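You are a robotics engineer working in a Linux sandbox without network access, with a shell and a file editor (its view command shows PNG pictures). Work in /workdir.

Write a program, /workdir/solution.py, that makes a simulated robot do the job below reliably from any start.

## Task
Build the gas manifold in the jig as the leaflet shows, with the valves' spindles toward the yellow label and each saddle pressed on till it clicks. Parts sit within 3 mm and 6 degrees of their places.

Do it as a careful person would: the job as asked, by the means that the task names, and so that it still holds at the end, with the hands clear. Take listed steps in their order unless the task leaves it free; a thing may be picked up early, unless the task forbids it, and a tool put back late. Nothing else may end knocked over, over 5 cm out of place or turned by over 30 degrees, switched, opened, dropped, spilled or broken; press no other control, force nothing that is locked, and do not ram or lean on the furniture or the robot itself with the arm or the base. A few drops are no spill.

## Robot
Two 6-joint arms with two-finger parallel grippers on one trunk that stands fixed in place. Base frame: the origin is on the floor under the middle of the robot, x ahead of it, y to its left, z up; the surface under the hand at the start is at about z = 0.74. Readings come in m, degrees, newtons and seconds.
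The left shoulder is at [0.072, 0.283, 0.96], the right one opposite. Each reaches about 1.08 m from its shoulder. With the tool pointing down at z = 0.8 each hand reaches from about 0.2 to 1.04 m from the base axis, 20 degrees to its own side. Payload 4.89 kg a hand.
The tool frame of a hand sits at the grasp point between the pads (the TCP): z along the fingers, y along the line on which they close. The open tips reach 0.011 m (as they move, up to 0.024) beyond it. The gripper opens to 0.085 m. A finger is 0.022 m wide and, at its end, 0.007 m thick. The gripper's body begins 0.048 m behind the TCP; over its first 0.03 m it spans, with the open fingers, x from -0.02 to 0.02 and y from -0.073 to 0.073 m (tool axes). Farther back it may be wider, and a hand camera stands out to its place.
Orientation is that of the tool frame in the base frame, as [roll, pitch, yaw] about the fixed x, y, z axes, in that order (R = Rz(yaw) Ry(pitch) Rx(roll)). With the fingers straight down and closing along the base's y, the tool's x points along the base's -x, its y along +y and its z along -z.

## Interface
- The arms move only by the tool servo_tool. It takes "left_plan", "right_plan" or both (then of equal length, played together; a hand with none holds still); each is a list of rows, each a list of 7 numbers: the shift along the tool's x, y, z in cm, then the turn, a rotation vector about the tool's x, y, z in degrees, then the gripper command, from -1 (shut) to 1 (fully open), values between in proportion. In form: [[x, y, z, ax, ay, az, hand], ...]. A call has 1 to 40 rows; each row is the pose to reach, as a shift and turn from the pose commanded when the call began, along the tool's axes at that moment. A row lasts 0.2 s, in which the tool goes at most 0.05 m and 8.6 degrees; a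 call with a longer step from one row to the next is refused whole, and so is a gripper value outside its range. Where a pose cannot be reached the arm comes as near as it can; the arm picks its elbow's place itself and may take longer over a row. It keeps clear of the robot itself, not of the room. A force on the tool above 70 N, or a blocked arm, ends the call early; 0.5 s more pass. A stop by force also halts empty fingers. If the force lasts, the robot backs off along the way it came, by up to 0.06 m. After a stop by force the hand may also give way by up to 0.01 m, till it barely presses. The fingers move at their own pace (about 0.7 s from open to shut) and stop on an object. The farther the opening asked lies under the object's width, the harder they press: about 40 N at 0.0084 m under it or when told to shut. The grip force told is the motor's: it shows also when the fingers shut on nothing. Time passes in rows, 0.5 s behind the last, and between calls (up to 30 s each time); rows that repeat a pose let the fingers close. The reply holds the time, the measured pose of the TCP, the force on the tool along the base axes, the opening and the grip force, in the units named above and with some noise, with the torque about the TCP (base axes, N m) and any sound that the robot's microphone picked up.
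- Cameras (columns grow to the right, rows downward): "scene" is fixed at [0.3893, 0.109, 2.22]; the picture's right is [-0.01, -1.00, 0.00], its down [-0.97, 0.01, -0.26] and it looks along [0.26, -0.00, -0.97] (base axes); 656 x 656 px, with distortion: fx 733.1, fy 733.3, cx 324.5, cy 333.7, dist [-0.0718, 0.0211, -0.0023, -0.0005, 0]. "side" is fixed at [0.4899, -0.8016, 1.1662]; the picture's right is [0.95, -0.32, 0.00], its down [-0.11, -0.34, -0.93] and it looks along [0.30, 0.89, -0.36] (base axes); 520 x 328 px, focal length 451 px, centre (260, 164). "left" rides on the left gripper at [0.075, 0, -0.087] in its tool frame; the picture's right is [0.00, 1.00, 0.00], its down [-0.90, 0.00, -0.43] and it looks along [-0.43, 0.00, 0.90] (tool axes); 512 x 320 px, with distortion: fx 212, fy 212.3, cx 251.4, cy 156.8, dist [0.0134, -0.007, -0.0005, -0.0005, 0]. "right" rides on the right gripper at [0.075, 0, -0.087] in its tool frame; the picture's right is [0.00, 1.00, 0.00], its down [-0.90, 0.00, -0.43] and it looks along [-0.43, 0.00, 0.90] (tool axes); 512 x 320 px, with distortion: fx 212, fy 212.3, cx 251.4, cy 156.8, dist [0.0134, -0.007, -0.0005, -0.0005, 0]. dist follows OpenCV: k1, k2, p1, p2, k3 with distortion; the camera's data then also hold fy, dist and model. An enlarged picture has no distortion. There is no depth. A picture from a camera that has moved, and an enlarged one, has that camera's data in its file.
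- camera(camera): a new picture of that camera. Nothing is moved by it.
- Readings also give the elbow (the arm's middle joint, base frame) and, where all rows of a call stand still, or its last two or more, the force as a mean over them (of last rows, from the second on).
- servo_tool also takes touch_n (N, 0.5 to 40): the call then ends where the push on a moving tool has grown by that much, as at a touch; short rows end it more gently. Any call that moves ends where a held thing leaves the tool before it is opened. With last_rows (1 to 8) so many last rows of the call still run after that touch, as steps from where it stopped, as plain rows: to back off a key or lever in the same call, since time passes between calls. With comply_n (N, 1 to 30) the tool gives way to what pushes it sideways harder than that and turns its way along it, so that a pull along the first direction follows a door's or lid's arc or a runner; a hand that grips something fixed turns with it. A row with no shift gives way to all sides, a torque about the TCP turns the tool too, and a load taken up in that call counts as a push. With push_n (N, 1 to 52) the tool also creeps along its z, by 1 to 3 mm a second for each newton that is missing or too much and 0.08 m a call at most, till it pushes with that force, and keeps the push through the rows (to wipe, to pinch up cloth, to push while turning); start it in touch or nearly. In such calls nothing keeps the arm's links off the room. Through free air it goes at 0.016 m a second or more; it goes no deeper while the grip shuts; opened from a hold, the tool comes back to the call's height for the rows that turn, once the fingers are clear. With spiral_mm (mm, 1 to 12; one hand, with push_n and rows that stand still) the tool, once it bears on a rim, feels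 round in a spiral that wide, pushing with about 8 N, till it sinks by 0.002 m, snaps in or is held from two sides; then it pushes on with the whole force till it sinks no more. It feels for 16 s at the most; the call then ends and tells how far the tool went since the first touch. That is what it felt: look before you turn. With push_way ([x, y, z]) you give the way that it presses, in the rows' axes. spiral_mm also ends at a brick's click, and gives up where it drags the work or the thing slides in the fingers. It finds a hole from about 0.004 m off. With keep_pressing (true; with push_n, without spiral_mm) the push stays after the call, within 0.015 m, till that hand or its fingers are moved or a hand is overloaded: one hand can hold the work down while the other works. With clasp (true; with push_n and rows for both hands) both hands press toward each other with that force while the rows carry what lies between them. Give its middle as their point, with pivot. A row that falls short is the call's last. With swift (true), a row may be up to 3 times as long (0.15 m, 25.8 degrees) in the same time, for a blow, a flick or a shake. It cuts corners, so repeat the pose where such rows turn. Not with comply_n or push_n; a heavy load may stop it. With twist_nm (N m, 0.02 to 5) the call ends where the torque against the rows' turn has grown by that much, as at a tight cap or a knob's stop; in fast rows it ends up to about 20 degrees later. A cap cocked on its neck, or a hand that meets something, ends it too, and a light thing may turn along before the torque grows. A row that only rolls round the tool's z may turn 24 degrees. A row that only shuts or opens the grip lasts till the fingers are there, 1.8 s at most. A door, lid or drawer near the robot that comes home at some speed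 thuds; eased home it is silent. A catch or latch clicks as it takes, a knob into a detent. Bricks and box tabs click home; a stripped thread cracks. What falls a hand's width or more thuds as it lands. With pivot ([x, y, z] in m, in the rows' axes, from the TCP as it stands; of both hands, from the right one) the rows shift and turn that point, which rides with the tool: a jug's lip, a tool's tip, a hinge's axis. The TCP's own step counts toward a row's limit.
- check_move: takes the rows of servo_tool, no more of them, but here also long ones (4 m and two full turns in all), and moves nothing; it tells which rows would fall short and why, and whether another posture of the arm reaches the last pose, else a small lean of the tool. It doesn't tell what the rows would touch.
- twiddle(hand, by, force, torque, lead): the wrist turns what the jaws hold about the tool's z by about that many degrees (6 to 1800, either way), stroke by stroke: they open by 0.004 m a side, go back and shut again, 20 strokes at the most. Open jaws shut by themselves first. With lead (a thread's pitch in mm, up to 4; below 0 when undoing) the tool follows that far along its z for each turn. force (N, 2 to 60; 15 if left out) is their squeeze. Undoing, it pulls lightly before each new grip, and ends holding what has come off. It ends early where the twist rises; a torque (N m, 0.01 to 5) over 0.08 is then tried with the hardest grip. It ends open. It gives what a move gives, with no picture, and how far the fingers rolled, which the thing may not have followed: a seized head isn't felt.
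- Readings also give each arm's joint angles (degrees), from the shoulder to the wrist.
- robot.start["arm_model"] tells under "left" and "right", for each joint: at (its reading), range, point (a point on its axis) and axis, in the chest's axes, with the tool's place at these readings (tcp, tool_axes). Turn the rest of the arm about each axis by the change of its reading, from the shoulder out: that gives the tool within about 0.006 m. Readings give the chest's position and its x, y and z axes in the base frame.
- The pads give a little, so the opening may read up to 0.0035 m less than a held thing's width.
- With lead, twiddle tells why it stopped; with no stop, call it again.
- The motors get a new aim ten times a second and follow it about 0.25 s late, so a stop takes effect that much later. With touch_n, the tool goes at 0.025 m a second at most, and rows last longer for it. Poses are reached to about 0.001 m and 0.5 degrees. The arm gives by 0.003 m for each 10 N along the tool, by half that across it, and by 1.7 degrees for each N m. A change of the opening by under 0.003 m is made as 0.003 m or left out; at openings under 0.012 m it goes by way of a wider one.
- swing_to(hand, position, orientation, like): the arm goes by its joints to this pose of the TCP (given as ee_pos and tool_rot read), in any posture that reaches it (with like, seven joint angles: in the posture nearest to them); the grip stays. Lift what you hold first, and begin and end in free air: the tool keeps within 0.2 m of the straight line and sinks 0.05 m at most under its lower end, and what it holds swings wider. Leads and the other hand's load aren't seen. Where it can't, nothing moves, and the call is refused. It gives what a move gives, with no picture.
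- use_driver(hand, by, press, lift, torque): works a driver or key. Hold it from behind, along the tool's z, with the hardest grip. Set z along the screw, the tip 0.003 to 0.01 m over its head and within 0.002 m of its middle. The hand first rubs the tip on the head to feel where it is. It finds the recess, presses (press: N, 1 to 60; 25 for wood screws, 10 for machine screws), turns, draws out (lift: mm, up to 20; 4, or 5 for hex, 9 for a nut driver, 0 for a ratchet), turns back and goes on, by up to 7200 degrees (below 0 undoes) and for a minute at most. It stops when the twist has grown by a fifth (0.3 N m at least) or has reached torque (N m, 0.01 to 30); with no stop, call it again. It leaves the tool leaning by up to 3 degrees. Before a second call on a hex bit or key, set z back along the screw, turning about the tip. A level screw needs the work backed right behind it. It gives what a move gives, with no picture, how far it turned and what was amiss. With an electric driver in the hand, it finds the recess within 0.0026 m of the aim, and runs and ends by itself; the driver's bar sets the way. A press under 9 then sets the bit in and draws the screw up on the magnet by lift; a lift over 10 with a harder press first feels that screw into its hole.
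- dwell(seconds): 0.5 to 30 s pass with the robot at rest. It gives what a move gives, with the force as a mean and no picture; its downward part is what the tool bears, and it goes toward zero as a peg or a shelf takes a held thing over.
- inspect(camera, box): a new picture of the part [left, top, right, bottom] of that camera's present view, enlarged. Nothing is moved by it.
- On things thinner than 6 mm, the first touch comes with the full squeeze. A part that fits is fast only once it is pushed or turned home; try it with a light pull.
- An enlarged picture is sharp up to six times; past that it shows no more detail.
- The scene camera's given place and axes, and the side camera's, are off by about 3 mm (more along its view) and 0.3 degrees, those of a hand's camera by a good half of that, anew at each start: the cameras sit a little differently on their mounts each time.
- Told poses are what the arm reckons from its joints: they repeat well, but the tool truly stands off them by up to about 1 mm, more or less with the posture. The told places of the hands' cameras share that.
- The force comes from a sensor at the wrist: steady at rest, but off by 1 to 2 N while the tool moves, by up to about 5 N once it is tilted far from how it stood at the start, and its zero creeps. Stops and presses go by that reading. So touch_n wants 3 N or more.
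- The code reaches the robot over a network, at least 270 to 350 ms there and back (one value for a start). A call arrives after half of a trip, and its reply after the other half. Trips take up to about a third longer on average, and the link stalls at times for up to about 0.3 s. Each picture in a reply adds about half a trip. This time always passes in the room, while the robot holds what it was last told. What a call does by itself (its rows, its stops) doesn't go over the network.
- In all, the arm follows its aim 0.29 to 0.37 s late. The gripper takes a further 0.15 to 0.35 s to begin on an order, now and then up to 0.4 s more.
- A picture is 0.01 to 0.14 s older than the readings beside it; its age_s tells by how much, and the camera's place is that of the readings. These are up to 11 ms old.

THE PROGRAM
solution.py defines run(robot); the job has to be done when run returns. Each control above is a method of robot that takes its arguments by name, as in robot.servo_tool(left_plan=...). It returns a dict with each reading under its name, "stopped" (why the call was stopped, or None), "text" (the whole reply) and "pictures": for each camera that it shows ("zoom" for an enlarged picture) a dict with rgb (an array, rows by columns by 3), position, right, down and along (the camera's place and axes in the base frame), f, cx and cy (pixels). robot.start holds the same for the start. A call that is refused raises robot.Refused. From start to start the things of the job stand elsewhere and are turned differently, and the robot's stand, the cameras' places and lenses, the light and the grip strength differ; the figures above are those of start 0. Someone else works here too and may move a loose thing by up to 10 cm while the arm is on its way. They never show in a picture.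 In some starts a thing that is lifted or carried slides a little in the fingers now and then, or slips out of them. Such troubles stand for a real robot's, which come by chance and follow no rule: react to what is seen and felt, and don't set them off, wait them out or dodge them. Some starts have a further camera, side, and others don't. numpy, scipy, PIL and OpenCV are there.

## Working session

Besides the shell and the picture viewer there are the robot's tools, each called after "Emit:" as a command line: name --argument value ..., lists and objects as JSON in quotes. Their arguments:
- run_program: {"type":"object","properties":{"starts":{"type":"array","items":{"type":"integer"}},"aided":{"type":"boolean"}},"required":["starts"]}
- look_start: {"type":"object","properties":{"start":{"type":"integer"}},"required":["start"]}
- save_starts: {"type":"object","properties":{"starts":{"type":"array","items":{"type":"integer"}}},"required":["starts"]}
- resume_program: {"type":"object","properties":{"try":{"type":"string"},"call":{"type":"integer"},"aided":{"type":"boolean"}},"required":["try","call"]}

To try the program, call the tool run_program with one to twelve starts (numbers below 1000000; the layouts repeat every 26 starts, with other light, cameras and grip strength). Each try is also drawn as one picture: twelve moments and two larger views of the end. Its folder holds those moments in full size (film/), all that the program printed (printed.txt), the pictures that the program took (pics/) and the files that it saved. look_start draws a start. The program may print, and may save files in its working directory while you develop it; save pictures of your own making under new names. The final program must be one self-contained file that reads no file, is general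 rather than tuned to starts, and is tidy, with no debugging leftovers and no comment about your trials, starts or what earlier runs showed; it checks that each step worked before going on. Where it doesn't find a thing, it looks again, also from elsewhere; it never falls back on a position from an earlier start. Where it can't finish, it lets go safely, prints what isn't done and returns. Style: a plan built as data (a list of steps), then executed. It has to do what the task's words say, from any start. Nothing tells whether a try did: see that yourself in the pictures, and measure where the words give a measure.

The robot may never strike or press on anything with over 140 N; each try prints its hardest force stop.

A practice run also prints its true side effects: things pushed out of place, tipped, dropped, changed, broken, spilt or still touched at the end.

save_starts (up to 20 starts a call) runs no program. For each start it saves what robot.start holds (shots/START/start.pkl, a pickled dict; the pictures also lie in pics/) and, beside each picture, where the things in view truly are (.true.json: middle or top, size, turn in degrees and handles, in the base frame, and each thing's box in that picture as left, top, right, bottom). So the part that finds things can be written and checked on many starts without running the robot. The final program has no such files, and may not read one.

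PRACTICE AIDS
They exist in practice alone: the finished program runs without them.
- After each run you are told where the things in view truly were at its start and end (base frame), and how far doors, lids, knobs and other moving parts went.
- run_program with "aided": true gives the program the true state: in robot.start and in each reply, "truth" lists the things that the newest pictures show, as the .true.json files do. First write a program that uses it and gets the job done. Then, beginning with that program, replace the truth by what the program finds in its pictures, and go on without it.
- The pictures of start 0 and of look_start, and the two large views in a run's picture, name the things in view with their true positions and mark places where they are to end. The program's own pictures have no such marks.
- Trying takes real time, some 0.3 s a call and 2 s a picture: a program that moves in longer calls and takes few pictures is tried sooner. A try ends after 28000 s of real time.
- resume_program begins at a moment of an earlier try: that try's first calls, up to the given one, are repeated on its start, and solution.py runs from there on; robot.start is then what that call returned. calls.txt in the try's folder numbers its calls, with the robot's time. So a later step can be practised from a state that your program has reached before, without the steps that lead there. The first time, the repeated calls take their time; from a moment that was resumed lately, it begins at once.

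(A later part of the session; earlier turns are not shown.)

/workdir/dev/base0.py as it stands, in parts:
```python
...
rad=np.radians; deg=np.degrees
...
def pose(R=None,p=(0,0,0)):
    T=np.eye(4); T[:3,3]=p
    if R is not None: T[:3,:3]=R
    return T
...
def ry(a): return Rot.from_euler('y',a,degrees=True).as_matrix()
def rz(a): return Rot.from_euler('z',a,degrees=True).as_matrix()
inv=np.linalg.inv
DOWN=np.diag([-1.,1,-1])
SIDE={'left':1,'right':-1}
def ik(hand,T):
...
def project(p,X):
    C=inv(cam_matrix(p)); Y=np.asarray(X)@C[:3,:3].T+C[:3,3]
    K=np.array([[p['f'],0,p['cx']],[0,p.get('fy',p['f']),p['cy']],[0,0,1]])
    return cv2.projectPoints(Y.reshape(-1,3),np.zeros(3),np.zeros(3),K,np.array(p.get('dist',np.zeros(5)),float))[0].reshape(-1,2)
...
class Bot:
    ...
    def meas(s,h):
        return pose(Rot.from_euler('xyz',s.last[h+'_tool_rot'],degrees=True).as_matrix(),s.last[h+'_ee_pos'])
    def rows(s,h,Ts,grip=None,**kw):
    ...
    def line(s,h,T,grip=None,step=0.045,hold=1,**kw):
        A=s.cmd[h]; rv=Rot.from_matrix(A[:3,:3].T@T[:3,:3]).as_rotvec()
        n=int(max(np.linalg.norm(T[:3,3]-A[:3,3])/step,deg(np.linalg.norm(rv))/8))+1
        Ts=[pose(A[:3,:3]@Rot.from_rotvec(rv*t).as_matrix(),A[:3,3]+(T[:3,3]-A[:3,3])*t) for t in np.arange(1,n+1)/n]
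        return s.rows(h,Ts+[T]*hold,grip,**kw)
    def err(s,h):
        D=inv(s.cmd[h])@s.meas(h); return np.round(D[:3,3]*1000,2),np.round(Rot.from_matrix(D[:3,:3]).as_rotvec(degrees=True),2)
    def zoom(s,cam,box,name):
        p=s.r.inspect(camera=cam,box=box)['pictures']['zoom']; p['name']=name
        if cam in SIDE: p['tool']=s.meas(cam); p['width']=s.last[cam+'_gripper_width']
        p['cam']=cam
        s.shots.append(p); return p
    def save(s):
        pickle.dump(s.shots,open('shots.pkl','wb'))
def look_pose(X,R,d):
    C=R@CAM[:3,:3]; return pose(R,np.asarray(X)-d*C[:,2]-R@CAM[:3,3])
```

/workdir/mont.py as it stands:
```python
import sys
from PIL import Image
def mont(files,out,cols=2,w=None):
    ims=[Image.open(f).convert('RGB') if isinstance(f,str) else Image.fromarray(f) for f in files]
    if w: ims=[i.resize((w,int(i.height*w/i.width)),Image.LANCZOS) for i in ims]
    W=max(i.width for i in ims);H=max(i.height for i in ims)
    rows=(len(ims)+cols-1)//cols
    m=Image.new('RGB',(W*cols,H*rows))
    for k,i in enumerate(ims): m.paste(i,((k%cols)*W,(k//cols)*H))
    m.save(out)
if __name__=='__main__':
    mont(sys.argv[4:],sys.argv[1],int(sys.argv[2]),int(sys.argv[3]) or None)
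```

```bash
cd /workdir; ls runs; cat runs/*/printed.txt | tail -150 | cut -c1-200 | grep -v "^left_\|^right_\|^truth\|^arm_model\|^l[0-9] \|^jig\|^pipe " | tail -125
```

```text
002_start0
003_start0
005_start0
chest position: [-0.0002, -0.0002, 0.9602]
chest axes: [[1.0, -0.0002, 0.0], [0.0002, 1.0, 0.0], [0.0, 0.0, 1.0]]
time_s 0.0
chest position [-0.0002, -0.0002, 0.9602]
chest axes [[1.0, -0.0002, 0.0], [0.0002, 1.0, 0.0], [0.0, 0.0, 1.0]]
lall {'position': array([0.3893, 0.109 , 2.22  ]), 'right': array([-0.0115, -0.9999,  0.    ]), 'down': array([-0.966 ,  0.0111, -0.2584]), 'along': array([ 0.2584, -0.003 , -0.966 ]), 'f': 1985.5, 'c
pipel {'position': array([0.3893, 0.109 , 2.22  ]), 'right': array([-0.0115, -0.9999,  0.    ]), 'down': array([-0.966 ,  0.0111, -0.2584]), 'along': array([ 0.2584, -0.003 , -0.966 ]), 'f': 4361.2, '
piper {'position': array([0.3893, 0.109 , 2.22  ]), 'right': array([-0.0115, -0.9999,  0.    ]), 'down': array([-0.966 ,  0.0111, -0.2584]), 'along': array([ 0.2584, -0.003 , -0.966 ]), 'f': 4347.8, '
board {'position': array([0.3893, 0.109 , 2.22  ]), 'right': array([-0.0115, -0.9999,  0.    ]), 'down': array([-0.966 ,  0.0111, -0.2584]), 'along': array([ 0.2584, -0.003 , -0.966 ]), 'f': 4727.7, '
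sad {'position': array([0.3893, 0.109 , 2.22  ]), 'right': array([-0.0115, -0.9999,  0.    ]), 'down': array([-0.966 ,  0.0111, -0.2584]), 'along': array([ 0.2584, -0.003 , -0.966 ]), 'f': 4354.5, 'cx
val {'position': array([0.3893, 0.109 , 2.22  ]), 'right': array([-0.0115, -0.9999,  0.    ]), 'down': array([-0.966 ,  0.0111, -0.2584]), 'along': array([ 0.2584, -0.003 , -0.966 ]), 'f': 7959.0, 'cx
5.78 times; it has an f, cx and cy of its own
time_s: 2.0
right joints allow a turn about the tool's z of: [200.0, -150.0]
chest position: [-0.0002, -0.0002, 0.9602]
chest axes: [[1.0, -0.0001, 0.0], [0.0001, 1.0, 0.0], [0.0, 0.0, 1.0]]
valve_63_-25.5 [0.741 0.409 0.844] [-17.  41.   0.  77. 100.  72.  43.] 0.818
(array([-0.44,  0.63,  0.22]), array([-0.1, -0. , -0. ])) [-17.0, 41.2, 0.0, 77.1, 100.0, 72.0, 43.1] 7.6
[ 0.0761  0.0002 -0.0871]
valve_63_30 [0.701 0.332 0.83 ] [  6.  35.   0. 103. 149. 118.  66.] 0.804
(array([-0.13,  0.29,  0.  ]), array([-0. ,  0.2, -0. ])) [5.9, 34.6, 0.0, 103.0, 149.3, 117.6, 66.0] 13.4
[ 0.0759  0.0003 -0.088 ]
valve_-27_30 [0.677 0.408 0.83 ] [-20.  27.   0. 121. 170.  69. -43.] 0.804
(array([0.59, 0.24, 0.17]), array([-0.1 , -0.1 , -0.17])) [-20.0, 27.4, 0.0, 121.3, 170.3, 68.6, -42.7] 20.1
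[ 0.0752 -0.0008 -0.0878]
valve_-117_30 [0.753 0.432 0.83 ] [ -19.   46.    0.   71.   94.   70. -140.] 0.804
(array([ 0.72, -0.47,  0.67]), array([-0.15, -0.1 , -0.09])) [-19.4, 45.7, 0.0, 71.6, 94.5, 69.7, -140.4] 26.9
[ 0.0739 -0.0002 -0.0873]
valve_153_30 [0.777 0.356 0.83 ] [ -1.  57.   0.  49.  79. 104. 155.] 0.804
(array([-21.98, -25.9 ,  13.08]), array([-20.42,  -0.16, -36.19])) [-9.4, 55.5, 0.0, 51.0, 76.5, 87.7, -175.3] 32.7
[ 0.0744  0.     -0.0872]
valve_15_15 [0.693 0.373 0.842] [ -7.  27.   0. 109. 152.  92.   8.] 0.816
(array([-52.93,  -2.07,  12.07]), array([ -68.41,   -1.4 , -165.58])) [-9.0, 51.5, 0.0, 56.3, 78.0, 88.1, -175.2] 37.2
[ 0.0742  0.0003 -0.0872]
nest_0_-25.5 [0.862 0.207 0.889] None 0.863
nest_0_30 [0.743 0.207 0.858] [  8.  34.   0. 104. 168.  94.   7.] 0.832
(array([-16.29, 191.8 ,   9.86]), array([ 84.08,   2.11, 143.01])) [-9.6, 54.2, 0.0, 49.3, 72.8, 89.0, -175.4] 41.7
[ 0.0739  0.     -0.0875]
nest_-90_20 [0.832 0.278 0.872] [ -6.  45.   0.  68. 111.  70. -96.] 0.846
(array([110.2 , -78.6 , -40.94]), array([33.94, -8.04, 68.56])) [-9.4, 52.2, 0.0, 50.8, 72.3, 89.2, -175.6] 46.3
[ 0.0744  0.0004 -0.0872]
nest_70_10 [0.815 0.16  0.883] [ 12.  48.   0.  61. 110. 100.  82.] 0.857
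(array([-152.35,  242.21,    3.85]), array([ 7.89, 10.56, 75.8 ])) [-10.6, 19.0, 0.0, 103.8, 121.4, 88.2, -16.7] 55.6
[ 0.076  -0.0003 -0.0878]
stop_0_-25.5 [0.862 0.265 0.904] None 0.878
stop_0_30 [0.743 0.265 0.873] [  2.  31.   0. 107. 168.  91.   2.] 0.847
(array([ 16.85, 214.1 , -16.55]), array([44.58,  8.61, 61.63])) [-26.1, 34.8, 0.0, 84.5, 102.9, 64.7, -102.9] 61.8
[ 0.0748 -0.0009 -0.0871]
stop_-90_20 [0.832 0.336 0.887] [ -10.   44.    0.   67.  108.   70. -101.] 0.861
(array([ 71.36, -20.3 , -14.89]), array([34.33, -7.94, 68.21])) [-9.5, 65.2, 0.0, 25.1, 59.4, 89.5, -175.4] 68.4
[ 0.0741 -0.     -0.087 ]
stop_70_10 [0.815 0.218 0.898] [  8.  44.   0.  65. 112. 100.  78.] 0.872
(array([-128.95,  172.71,   10.18]), array([ 7.8 , 10.49, 75.81])) [-10.8, 25.6, 0.0, 93.3, 117.5, 88.3, -16.9] 77.6
[ 0.0757 -0.0006 -0.0874]
pipeL_-12_-25.5 [0.765 0.229 0.909] [ 6. 54.  0. 42. 71. 93. -6.] 0.883
(array([105.61, 201.97,  38.06]), array([-24.13,   6.67,  72.54])) [-5.3, 31.3, 0.0, 84.7, 106.8, 115.6, -93.8] 83.9
[ 0.0747 -0.0009 -0.0876]
pipeL_-12_35 [0.631 0.257 0.865] [  0.  23.   0. 129. 186.  83. -10.] 0.839
(array([  6.54, 332.01, -17.93]), array([51.12,  6.5 , 56.72])) [-35.8, 39.6, 0.0, 76.0, 86.4, 66.4, -126.7] 89.7
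[ 0.0746 -0.0007 -0.0872]
pipeM_-12_-25.5 [0.728 0.056 0.889] [18. 60.  0. 33. 68. 88.  5.] 0.863
(array([275.79, 336.72,  81.23]), array([-24.26,   6.83,  72.46])) [-6.5, 8.9, 0.0, 114.5, 114.8, 115.9, -95.1] 95.4
[ 0.0748 -0.0008 -0.0873]
pipeM_-12_35 [0.594 0.084 0.845] [ 22.  30.   0. 121. 185.  96.   8.] 0.819
(array([ 128.91,  466.85, -144.27]), array([51.3 ,  6.6 , 56.72])) [-45.9, 19.8, 0.0, 105.0, 92.0, 71.7, -136.0] 101.2
[ 0.0747 -0.0009 -0.0872]
sad_17_-25.5 [ 0.711 -0.199  0.837] [ 9. 49.  0. 61. 85. 94. -7.] 0.811
(array([-0.31, -0.15, -0.16]), array([-0.09, -0.  ,  0.18])) [8.7, 49.5, 0.0, 61.1, 85.3, 93.5, -7.3] 109.8
[ 0.0757  0.0002 -0.0871]
sad_17_30 [ 0.628 -0.224  0.823] [  3.  28.   0. 126. 183.  83. -12.] 0.797
(array([-0.45,  0.02,  0.3 ]), array([-0.05, -0.  ,  0.26])) [3.3, 28.0, 0.0, 125.5, 182.7, 83.1, -11.7] 115.8
[ 0.0755  0.0004 -0.0878]
sad_107_30 [ 0.698 -0.262  0.823] [  -8.   37.    0.   91.  115.   63. -118.] 0.797
(array([ 0.26, -0.32, -0.34]), array([ 0.15, -0.  ,  0.26])) [-7.9, 37.1, 0.0, 91.2, 114.7, 62.9, -117.9] 123.0
[ 0.0745  0.0007 -0.0873]
sad_-73_30 [ 0.666 -0.154  0.823] [ 23.  40.   0.  90. 126. 120.  96.] 0.797
(array([0.12, 0.1 , 0.09]), array([-0.1 , -0.2 ,  0.17])) [22.6, 39.6, 0.0, 90.0, 126.5, 120.1, 96.6] 133.3
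[ 0.0753 -0.0006 -0.0877]
pipeR_-12_-25.5 [ 0.685 -0.146  0.859] [ 9. 45.  0. 66. 87. 81. 19.] 0.833
(array([ 0.35,  0.24, -0.18]), array([-0.06,  0.  , -0.09])) [9.1, 45.0, 0.0, 66.2, 87.2, 81.0, 19.1] 140.0
[ 0.0756 -0.0002 -0.0872]
pipeR_-12_35 [ 0.577 -0.123  0.83 ] [ 25.  30.   0. 122. 182. 110.  32.] 0.804
(array([-0.34, -0.2 ,  0.1 ]), array([-0.1, -0.1, -0. ])) [25.0, 30.3, 0.0, 122.2, 181.8, 110.1, 31.7] 145.9
[ 0.0754  0.0002 -0.0877]
pipeR_78_30 [ 0.64  -0.211  0.837] [ -5.  27.   0. 113. 144.  60. -81.] 0.81
(array([-0.09, -0.48,  0.59]), array([-0. , -0.3, -0. ])) [-4.6, 27.2, 0.0, 112.8, 144.2, 59.9, -81.5] 152.6
[ 0.075   0.0007 -0.0876]
seal_0_0 [ 0.91  -0.353  0.854] [ -5.  58.   0.  45. 103.  90.  -5.] 0.83
(array([-0.3 ,  0.1 ,  0.12]), array([ 0. , -0.2,  0. ])) [-4.6, 57.9, 0.0, 45.5, 103.6, 89.9, -4.6] 159.1
[ 0.0758 -0.0005 -0.0876]
seal_0_35 [ 0.858 -0.353  0.83 ] [ -6.  45.   0.  92. 172.  87.  -5.] 0.804
(array([-0.87,  0.3 ,  0.04]), array([-0. ,  0.1,  0. ])) [-5.8, 45.2, 0.0, 92.0, 171.9, 86.6, -4.8] 164.5
[ 0.0757 -0.0001 -0.0878]
seal_150_25 [ 0.964 -0.378  0.84 ] None 0.814
post_0_0 [ 0.804 -0.075  0.905] [ 15.  50.   0.  52. 103.  90.  15.] 0.881
(array([-0.12,  0.3 ,  0.02]), array([0.1, 0. , 0.2])) [15.5, 50.2, 0.0, 52.4, 102.6, 90.1, 15.7] 171.8
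[ 0.0758 -0.     -0.0873]
post_0_30 [ 0.743 -0.075  0.873] [ 20.  38.   0.  93. 160. 100.  17.] 0.847
(array([-0.56,  0.1 ,  0.31]), array([-0.05, -0.  ,  0.09])) [19.8, 38.3, 0.0, 93.0, 159.8, 99.7, 17.4] 176.8
[ 0.0755 -0.     -0.088 ]
post_90_20 [ 0.832 -0.146  0.887] [  4.  48.   0.  62. 111.  70. -86.] 0.861
(array([ 0.04, -0.7 ,  0.54]), array([-0.03, -0.1 ,  0.19])) [4.2, 48.0, 0.0, 61.8, 111.3, 70.0, -85.4] 183.4
[ 0.0747  0.0009 -0.0878]
1 0.0852
0 0.0428
-0.5 0.0207
-1 0.0
```

```bash
cd /workdir; cat > dev/show.py <<'EOF'
import sys,pickle; sys.path.insert(0,'/workdir')
from mont import mont
S=pickle.load(open(sys.argv[1],'rb'))
sel=[p for p in S if any(p['name'].startswith(n) for n in sys.argv[4:])]
print([(p['name'],round(p['f'])) for p in sel])
mont([p['rgb'] for p in sel],sys.argv[2],int(sys.argv[3]))
EOF
python3 dev/show.py runs/005_start0/shots.pkl v/a.png 2 valve_63 valve_-27 valve_-117; python3 dev/show.py runs/005_start0/shots.pkl v/b.png 3 sad seal pipeR;  python3 dev/show.py runs/005_start0/shots.pkl v/c.png 3 post fing
```

```text
[('valve_63_-25.5', 1131), ('valve_63_30', 1212), ('valve_-27_30', 1131), ('valve_-117_30', 1212)]
[('sad_17_-25.5', 1257), ('sad_17_30', 1257), ('sad_107_30', 1257), ('sad_-73_30', 1257), ('pipeR_-12_-25.5', 970), ('pipeR_-12_35', 970), ('pipeR_78_30', 970), ('seal_0_0', 1257), ('seal_0_35', 1257)]
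[('post_0_0', 849), ('post_0_30', 849), ('post_90_20', 849), ('fing_1', 419), ('fing_0', 419), ('fing_-0.5', 419), ('fing_-1', 419)]
```

View /workdir/v/a.png

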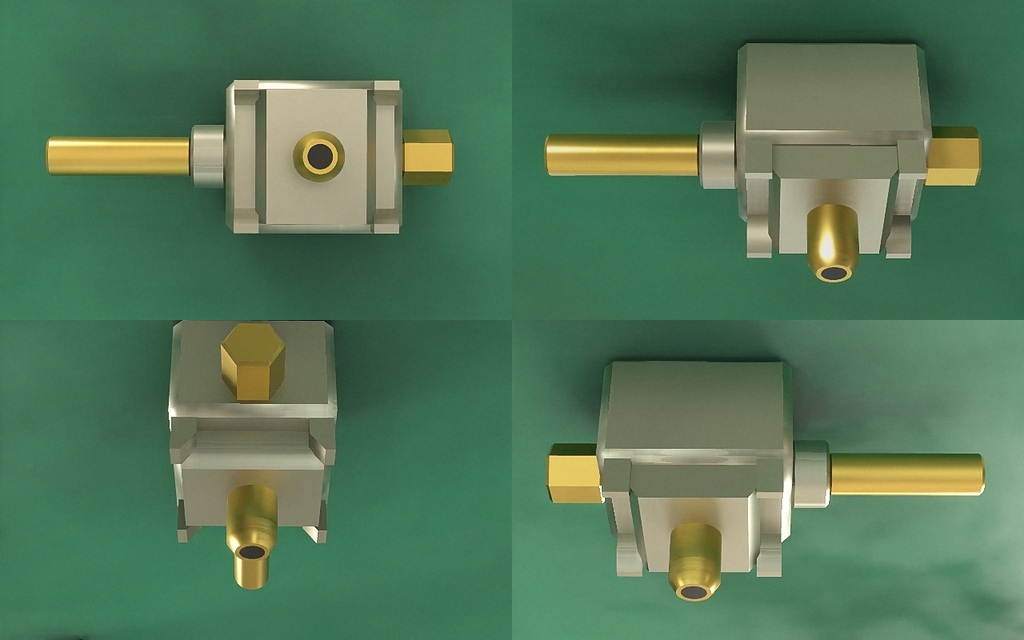

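View /workdir/v/b.png

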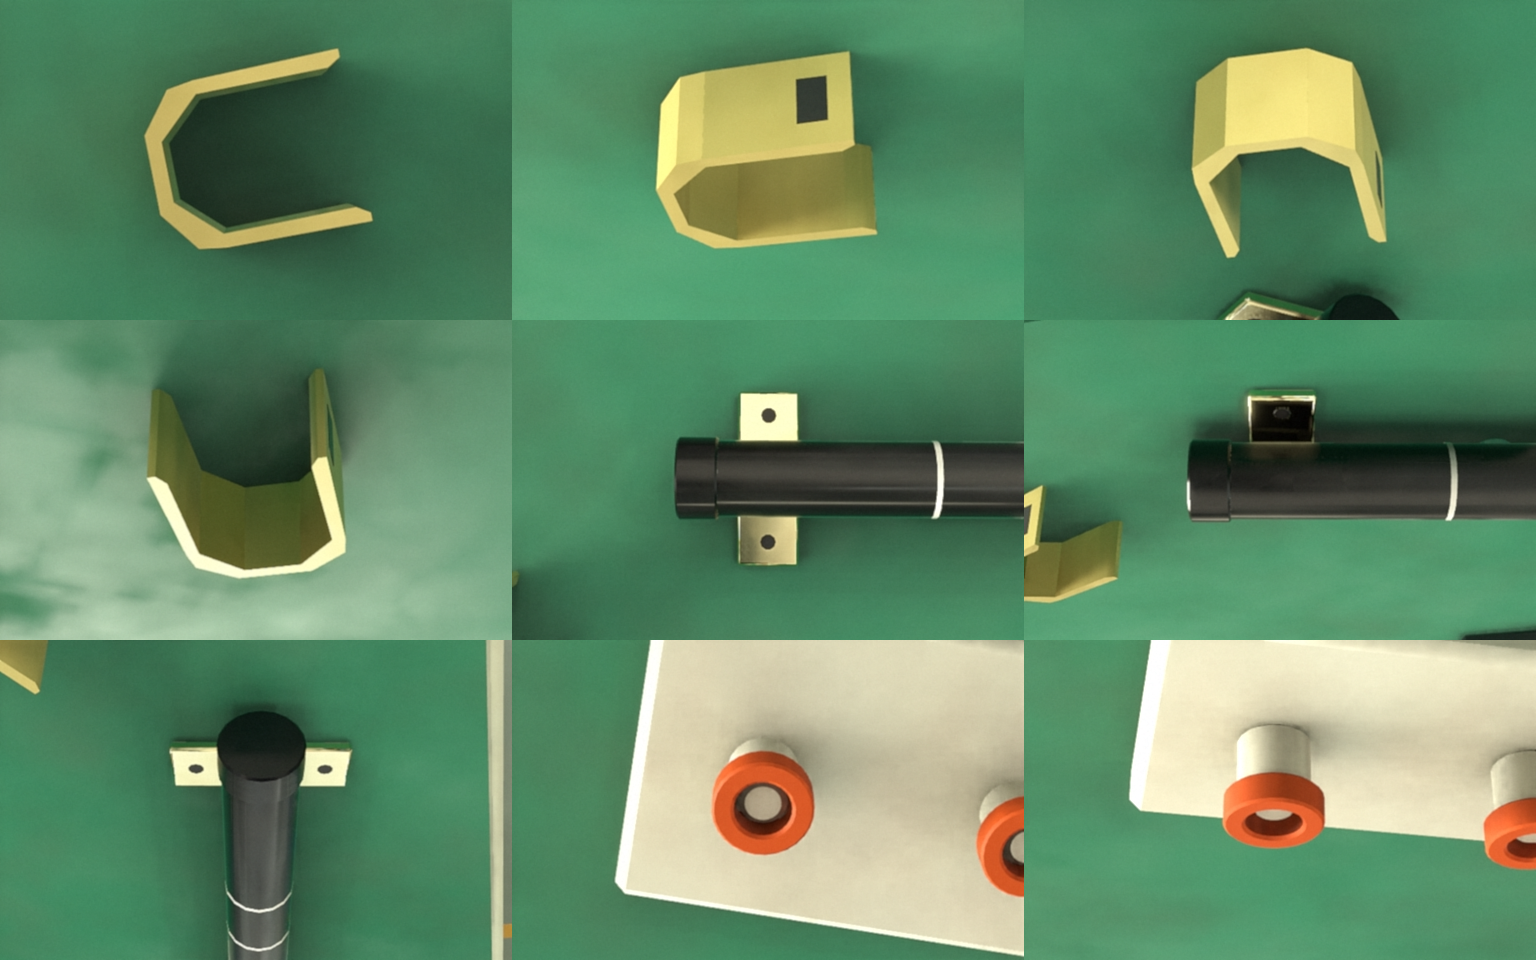

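View /workdir/v/c.png

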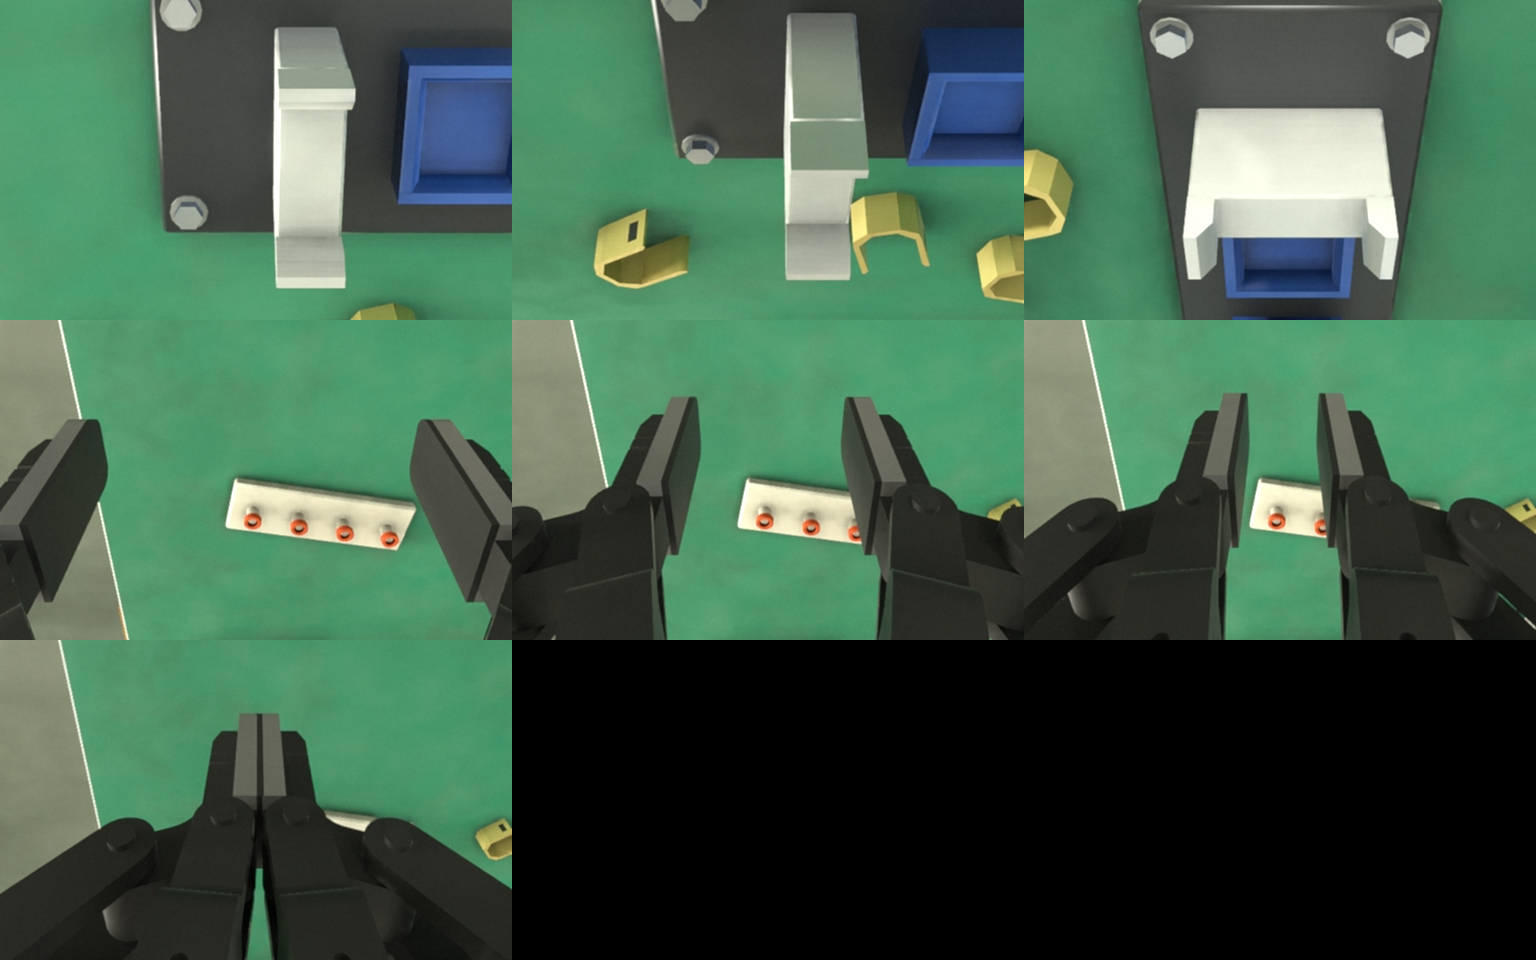

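```bash
cd /workdir; cat >> dev/base0.py <<'EOF'
def fk(hand,q):
    s=SIDE[hand]; q1,q2,_,q4,q5,q6,q7=rad(q); B=np.array([0.06,0.42*s,0.96]); Z=np.array([0,0,1.])
    psi=-s*q1; u=np.array([np.cos(psi),np.sin(psi),0]); v=np.array([-u[1],u[0],0])
    E=B+0.425*(np.sin(q2)*u+np.cos(q2)*Z); W=E+0.392*(np.sin(q2+q4)*u+np.cos(q2+q4)*Z)
    f=q5-q2-q4; w=np.cos(f)*u+np.sin(f)*Z; n=np.sin(f)*u-np.cos(f)*Z
    P=W+0.1*w-0.134*s*v; b=s*(q6-np.pi/2); z=np.cos(b)*n+np.sin(b)*v
    x=Rot.from_rotvec(-s*q7*z).apply(-w)
    return pose(np.stack([x,np.cross(z,x),z],1),P+0.242*z)
def jline(b,h,T,hold=1,grip=None):
    q0=ik(h,b.cmd[h]); q1=ik(h,T); n=1
    while True:
        Ts=[fk(h,q0+(q1-q0)*t) for t in np.arange(n+1)/n]
        if all(np.linalg.norm((inv(A)@B)[:3,3])<0.046 and Rot.from_matrix((inv(A)@B)[:3,:3]).magnitude()<rad(8.2) for A,B in zip(Ts,Ts[1:])): break
        n+=1
    return b.rows(h,Ts[1:]+[T]*hold,grip)
EOF
cat > dev/e2.py <<'EOF'
def run(robot):
    b=Bot(robot)
    def view(h,X,yaw,tilt,d,half,name,up=True):
        R=rz(yaw)@ry(-tilt)@DOWN
        T=look_pose(X,R,d); q=ik(h,T)
        if q is None or q[3]<8 or abs(q[6])>172: print('no',name); return
        A=b.cmd[h].copy(); A[2,3]=max(A[2,3],0.9); b.line(h,A,hold=0)
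        U=T.copy(); U[2,3]=max(U[2,3],0.9); jline(b,h,U,hold=0)
        b.line(h,T,hold=2)
        if np.abs(b.err(h)[0]).max()>1.5: print(name,b.err(h))
        p=b.zoom(h,[251-half*1.6,157-half,251+half*1.6,157+half],name)
    jline(b,'right',pose(DOWN,[0.4,-0.55,1.0]))
    for X,nm in [([0.832,0.207,0.76],'nest'),([0.832,0.265,0.775],'stop')]:
        for yaw,tilt in [(0,-15),(0,30),(-90,25),(80,15)]:
            view('left',X,yaw,tilt,0.23,30 if nm=='nest' else 40,f'{nm}_{yaw}_{tilt}')
    for yaw,tilt in [(0,-10),(0,25),(-90,0),(80,10)]:
        view('left',[0.832,0.095,0.76],yaw,tilt,0.3,110,f'jig_{yaw}_{tilt}')
    for X,nm in [([0.735,0.235,0.77],'pipeL'),([0.698,0.062,0.75],'pipeM')]:
        for yaw,tilt in [(-12,-25.5),(-12,35)]:
            view('left',X,yaw,tilt,0.25,50 if nm=='pipeL' else 140,f'{nm}_{yaw}_{tilt}')
    # the left hand looks at the right hand
    jline(b,'left',pose(rz(-90)@ry(-50)@DOWN,[0.55,0.1,0.98]))
    for yaw in (0,90):
        jline(b,'right',pose(rz(yaw)@DOWN,[0.55,-0.2,0.9]),grip=-0.2,hold=4)
        b.zoom('left',[51,0,451,250],f'hand_{yaw}')
        p=b.zoom('side',[0,0,520,328],f'hand_side_{yaw}'); p['tool']=b.meas('right')
    b.save()
EOF
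cat dev/base0.py dev/e2.py > solution.py; python3 - <<'EOF'
import sys; sys.path.insert(0,'/workdir/dev')
from base0 import *
for h in SIDE:
  q=np.array([10,30,0,80,140,70,-50.]); print(ik(h,fk(h,q)).round(3))
EOF
```

```text
[ 10.  30.   0.  80. 140.  70. -50.]
[ 10.  30.   0.  80. 140.  70. -50.]
```

Emit:
run_program --starts '[0]'

```text
start 0: the program ran to its end; ended at 129 s after 75 calls; force stops 0; side effects: none; picture: runs/006_start0/film.png
truly, at the start (base frame, m): short manifold pipe middle [0.698, 0.062, 0.769], turned 78.0 degrees; clip-on valve middle [1.06, 0.408, 0.758], turned -36.0 degrees; valve seal middle [0.943, -0.229, 0.762], turned -100.0 degrees; clip-on valve middle [0.727, 0.382, 0.758], turned 63.0 degrees; valve seal middle [0.936, -0.271, 0.762], turned -100.0 degrees; clip-on valve middle [0.891, 0.565, 0.758], turned -138.0 degrees; valve seal middle [0.928, -0.312, 0.762], turned -100.0 degrees; clip-on valve middle [0.897, 0.378, 0.758], turned 7.0 degrees; valve seal middle [0.921, -0.353, 0.762], turned -100.0 degrees; spring saddle middle [0.682, -0.208, 0.748], turned 107.0 degrees; spring saddle middle [0.951, 0.029, 0.748], turned 62.0 degrees; spring saddle middle [0.92, -0.029, 0.748], turned 4.0 degrees; spring saddle middle [0.935, -0.126, 0.748], turned 115.0 degrees; seal board middle [0.932, -0.291, 0.751], turned -100.0 degrees
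truly, at the end (base frame, m): short manifold pipe middle [0.698, 0.062, 0.769], turned 78.0 degrees; clip-on valve middle [1.06, 0.408, 0.758], turned -36.0 degrees; valve seal middle [0.943, -0.229, 0.762], turned -100.0 degrees; clip-on valve middle [0.727, 0.382, 0.758], turned 63.0 degrees; valve seal middle [0.936, -0.271, 0.762], turned -100.0 degrees; clip-on valve middle [0.891, 0.565, 0.758], turned -138.0 degrees; valve seal middle [0.928, -0.312, 0.762], turned -100.0 degrees; clip-on valve middle [0.897, 0.378, 0.758], turned 7.0 degrees; valve seal middle [0.921, -0.353, 0.762], turned -100.0 degrees; spring saddle middle [0.682, -0.208, 0.748], turned 107.0 degrees; spring saddle middle [0.951, 0.029, 0.748], turned 62.0 degrees; spring saddle middle [0.92, -0.029, 0.748], turned 4.0 degrees; spring saddle middle [0.935, -0.126, 0.748], turned 115.0 degrees; seal board middle [0.932, -0.291, 0.751], turned -100.0 degrees
```

```bash
cd /workdir; R=$(ls -d runs/* | tail -1); echo $R; python3 dev/show.py $R/shots.pkl v/a.png 3 nest stop;  python3 dev/show.py $R/shots.pkl v/b.png 3 pipe hand jig_0_-10
```

```text
runs/006_start0
[('nest_0_-15', 1131), ('nest_0_30', 1131), ('nest_-90_25', 1131), ('nest_80_15', 1131), ('stop_0_-15', 849), ('stop_0_30', 849), ('stop_-90_25', 849), ('stop_80_15', 849)]
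[('jig_0_-10', 310), ('pipeL_-12_-25.5', 679), ('pipeL_-12_35', 679), ('pipeM_-12_-25.5', 243), ('pipeM_-12_35', 243), ('hand_0', 273), ('hand_side_0', 451), ('hand_90', 273), ('hand_side_90', 451)]
```

View /workdir/v/a.png

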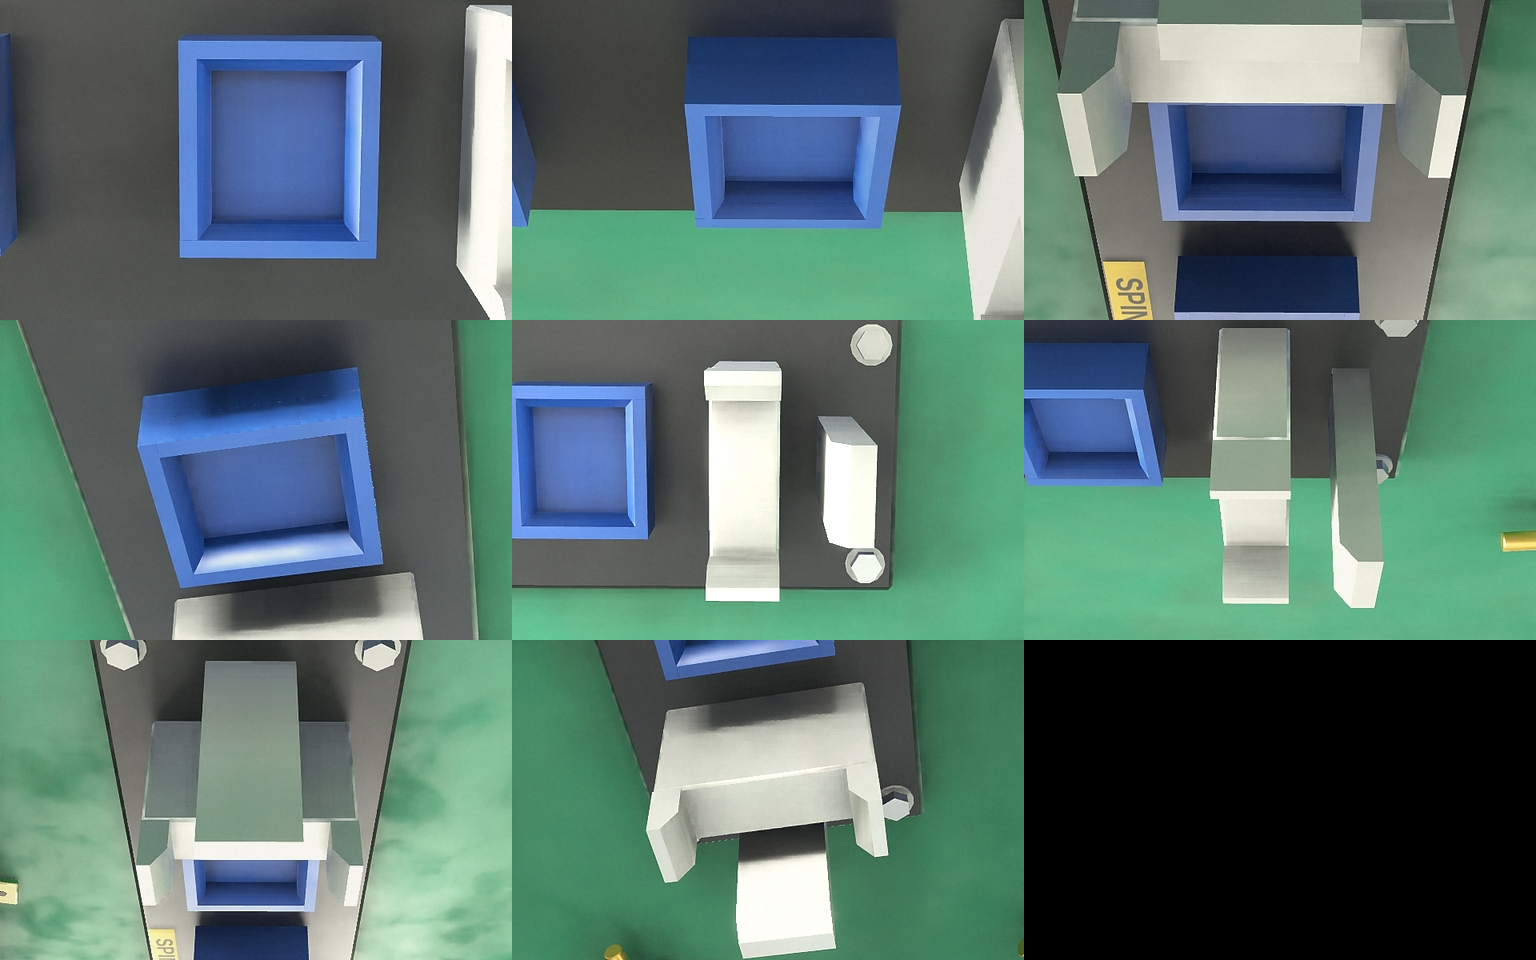

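View /workdir/v/b.png

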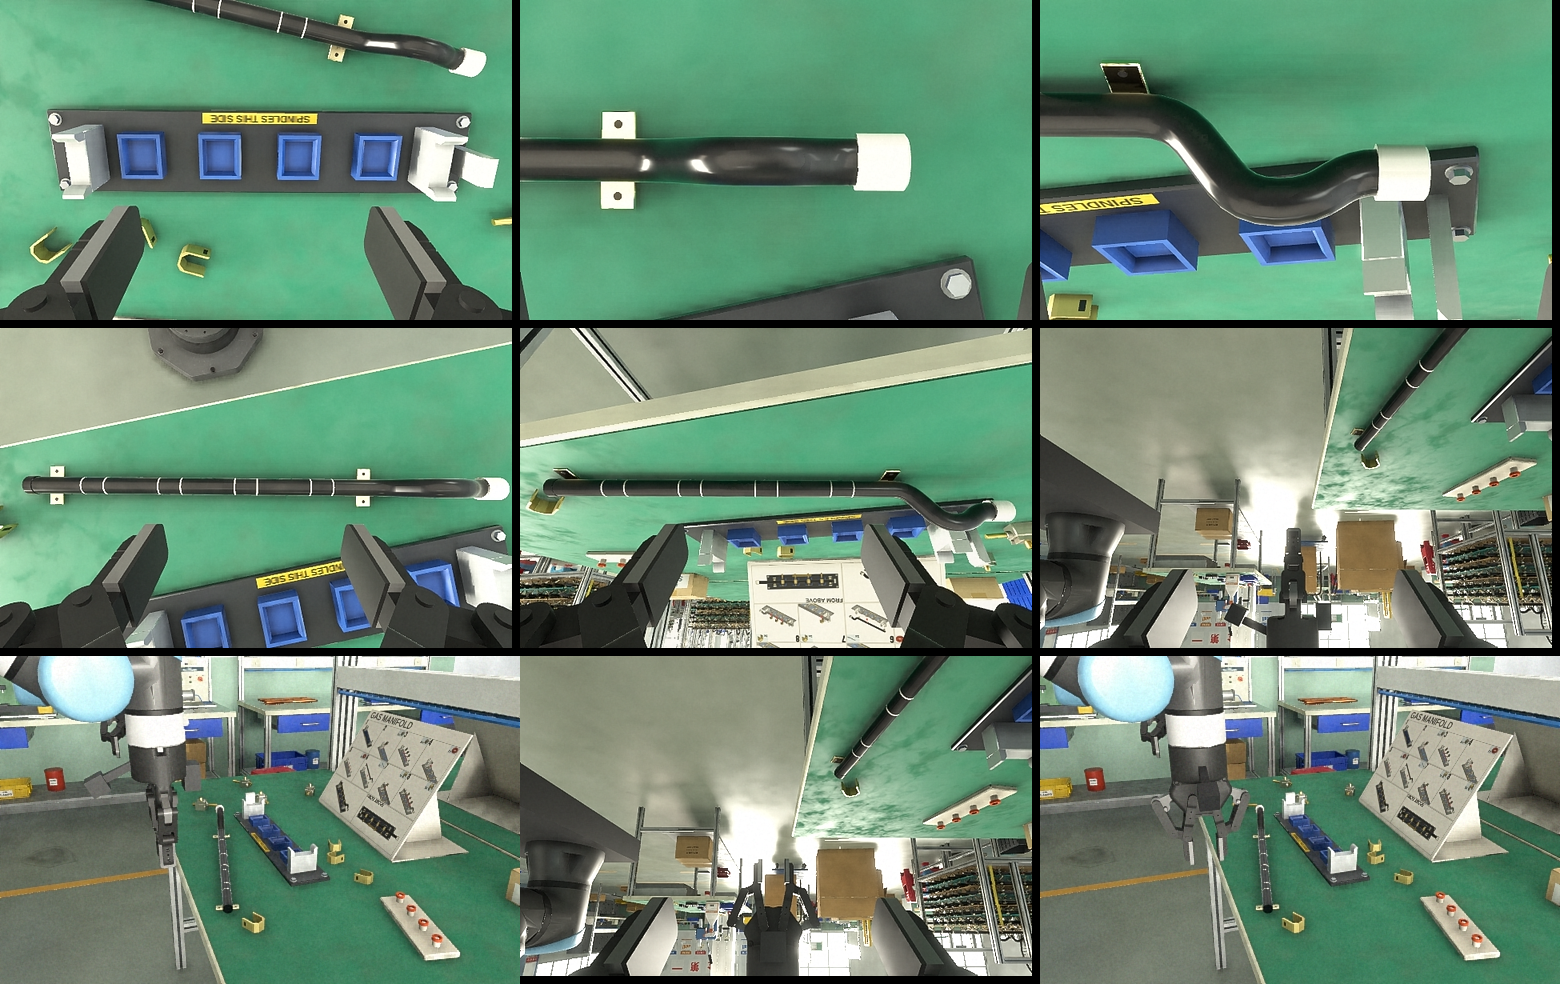

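```bash
cd /workdir; cat > dev/t2.py <<'EOF'
import sys; sys.path.insert(0,'/workdir/dev'); sys.path.insert(0,'/workdir')
from base0 import *
from mont import mont
S={p['name']:p for p in pickle.load(open('runs/006_start0/shots.pkl','rb'))}
def ortho(p,O,a,b,ra,rb,res,grid):
    A,B=np.meshgrid(np.arange(*ra,res),np.arange(*rb,res))
    uv=project(p,O+A.reshape(-1,1)*a+B.reshape(-1,1)*b).astype(np.float32).reshape(*A.shape,2)
    im=cv2.remap(p['rgb'],uv,None,cv2.INTER_CUBIC)
    for g in np.arange(np.ceil(ra[0]/grid)*grid,ra[1],grid):
        x=int((g-ra[0])/res); im[::4,x]=(255,0,0); cv2.putText(im,'%d'%round(g*1000),(x,10),0,0.35,(255,255,0))
    for g in np.arange(np.ceil(rb[0]/grid)*grid,rb[1],grid):
        y=int((g-rb[0])/res); im[y,::4]=(255,0,0); cv2.putText(im,'%d'%round(g*1000),(0,y),0,0.35,(255,255,0))
    return im
if __name__=='__main__':
  ims=[]
  for n,ax in (('hand_side_0',0),('hand_side_90',1)):
    p=S[n];T=p['tool']
    ims.append(ortho(p,T[:3,3],T[:3,ax],T[:3,2],(-0.12,0.12),(-0.22,0.04),0.0005,0.02))
  mont(ims,'v/a.png',2)
EOF
python3 dev/t2.py; python3 mont.py v/b.png 2 0 shots/0/pics/000_scene.png shots/26/pics/000_scene.png
```

```text
(no output)
```

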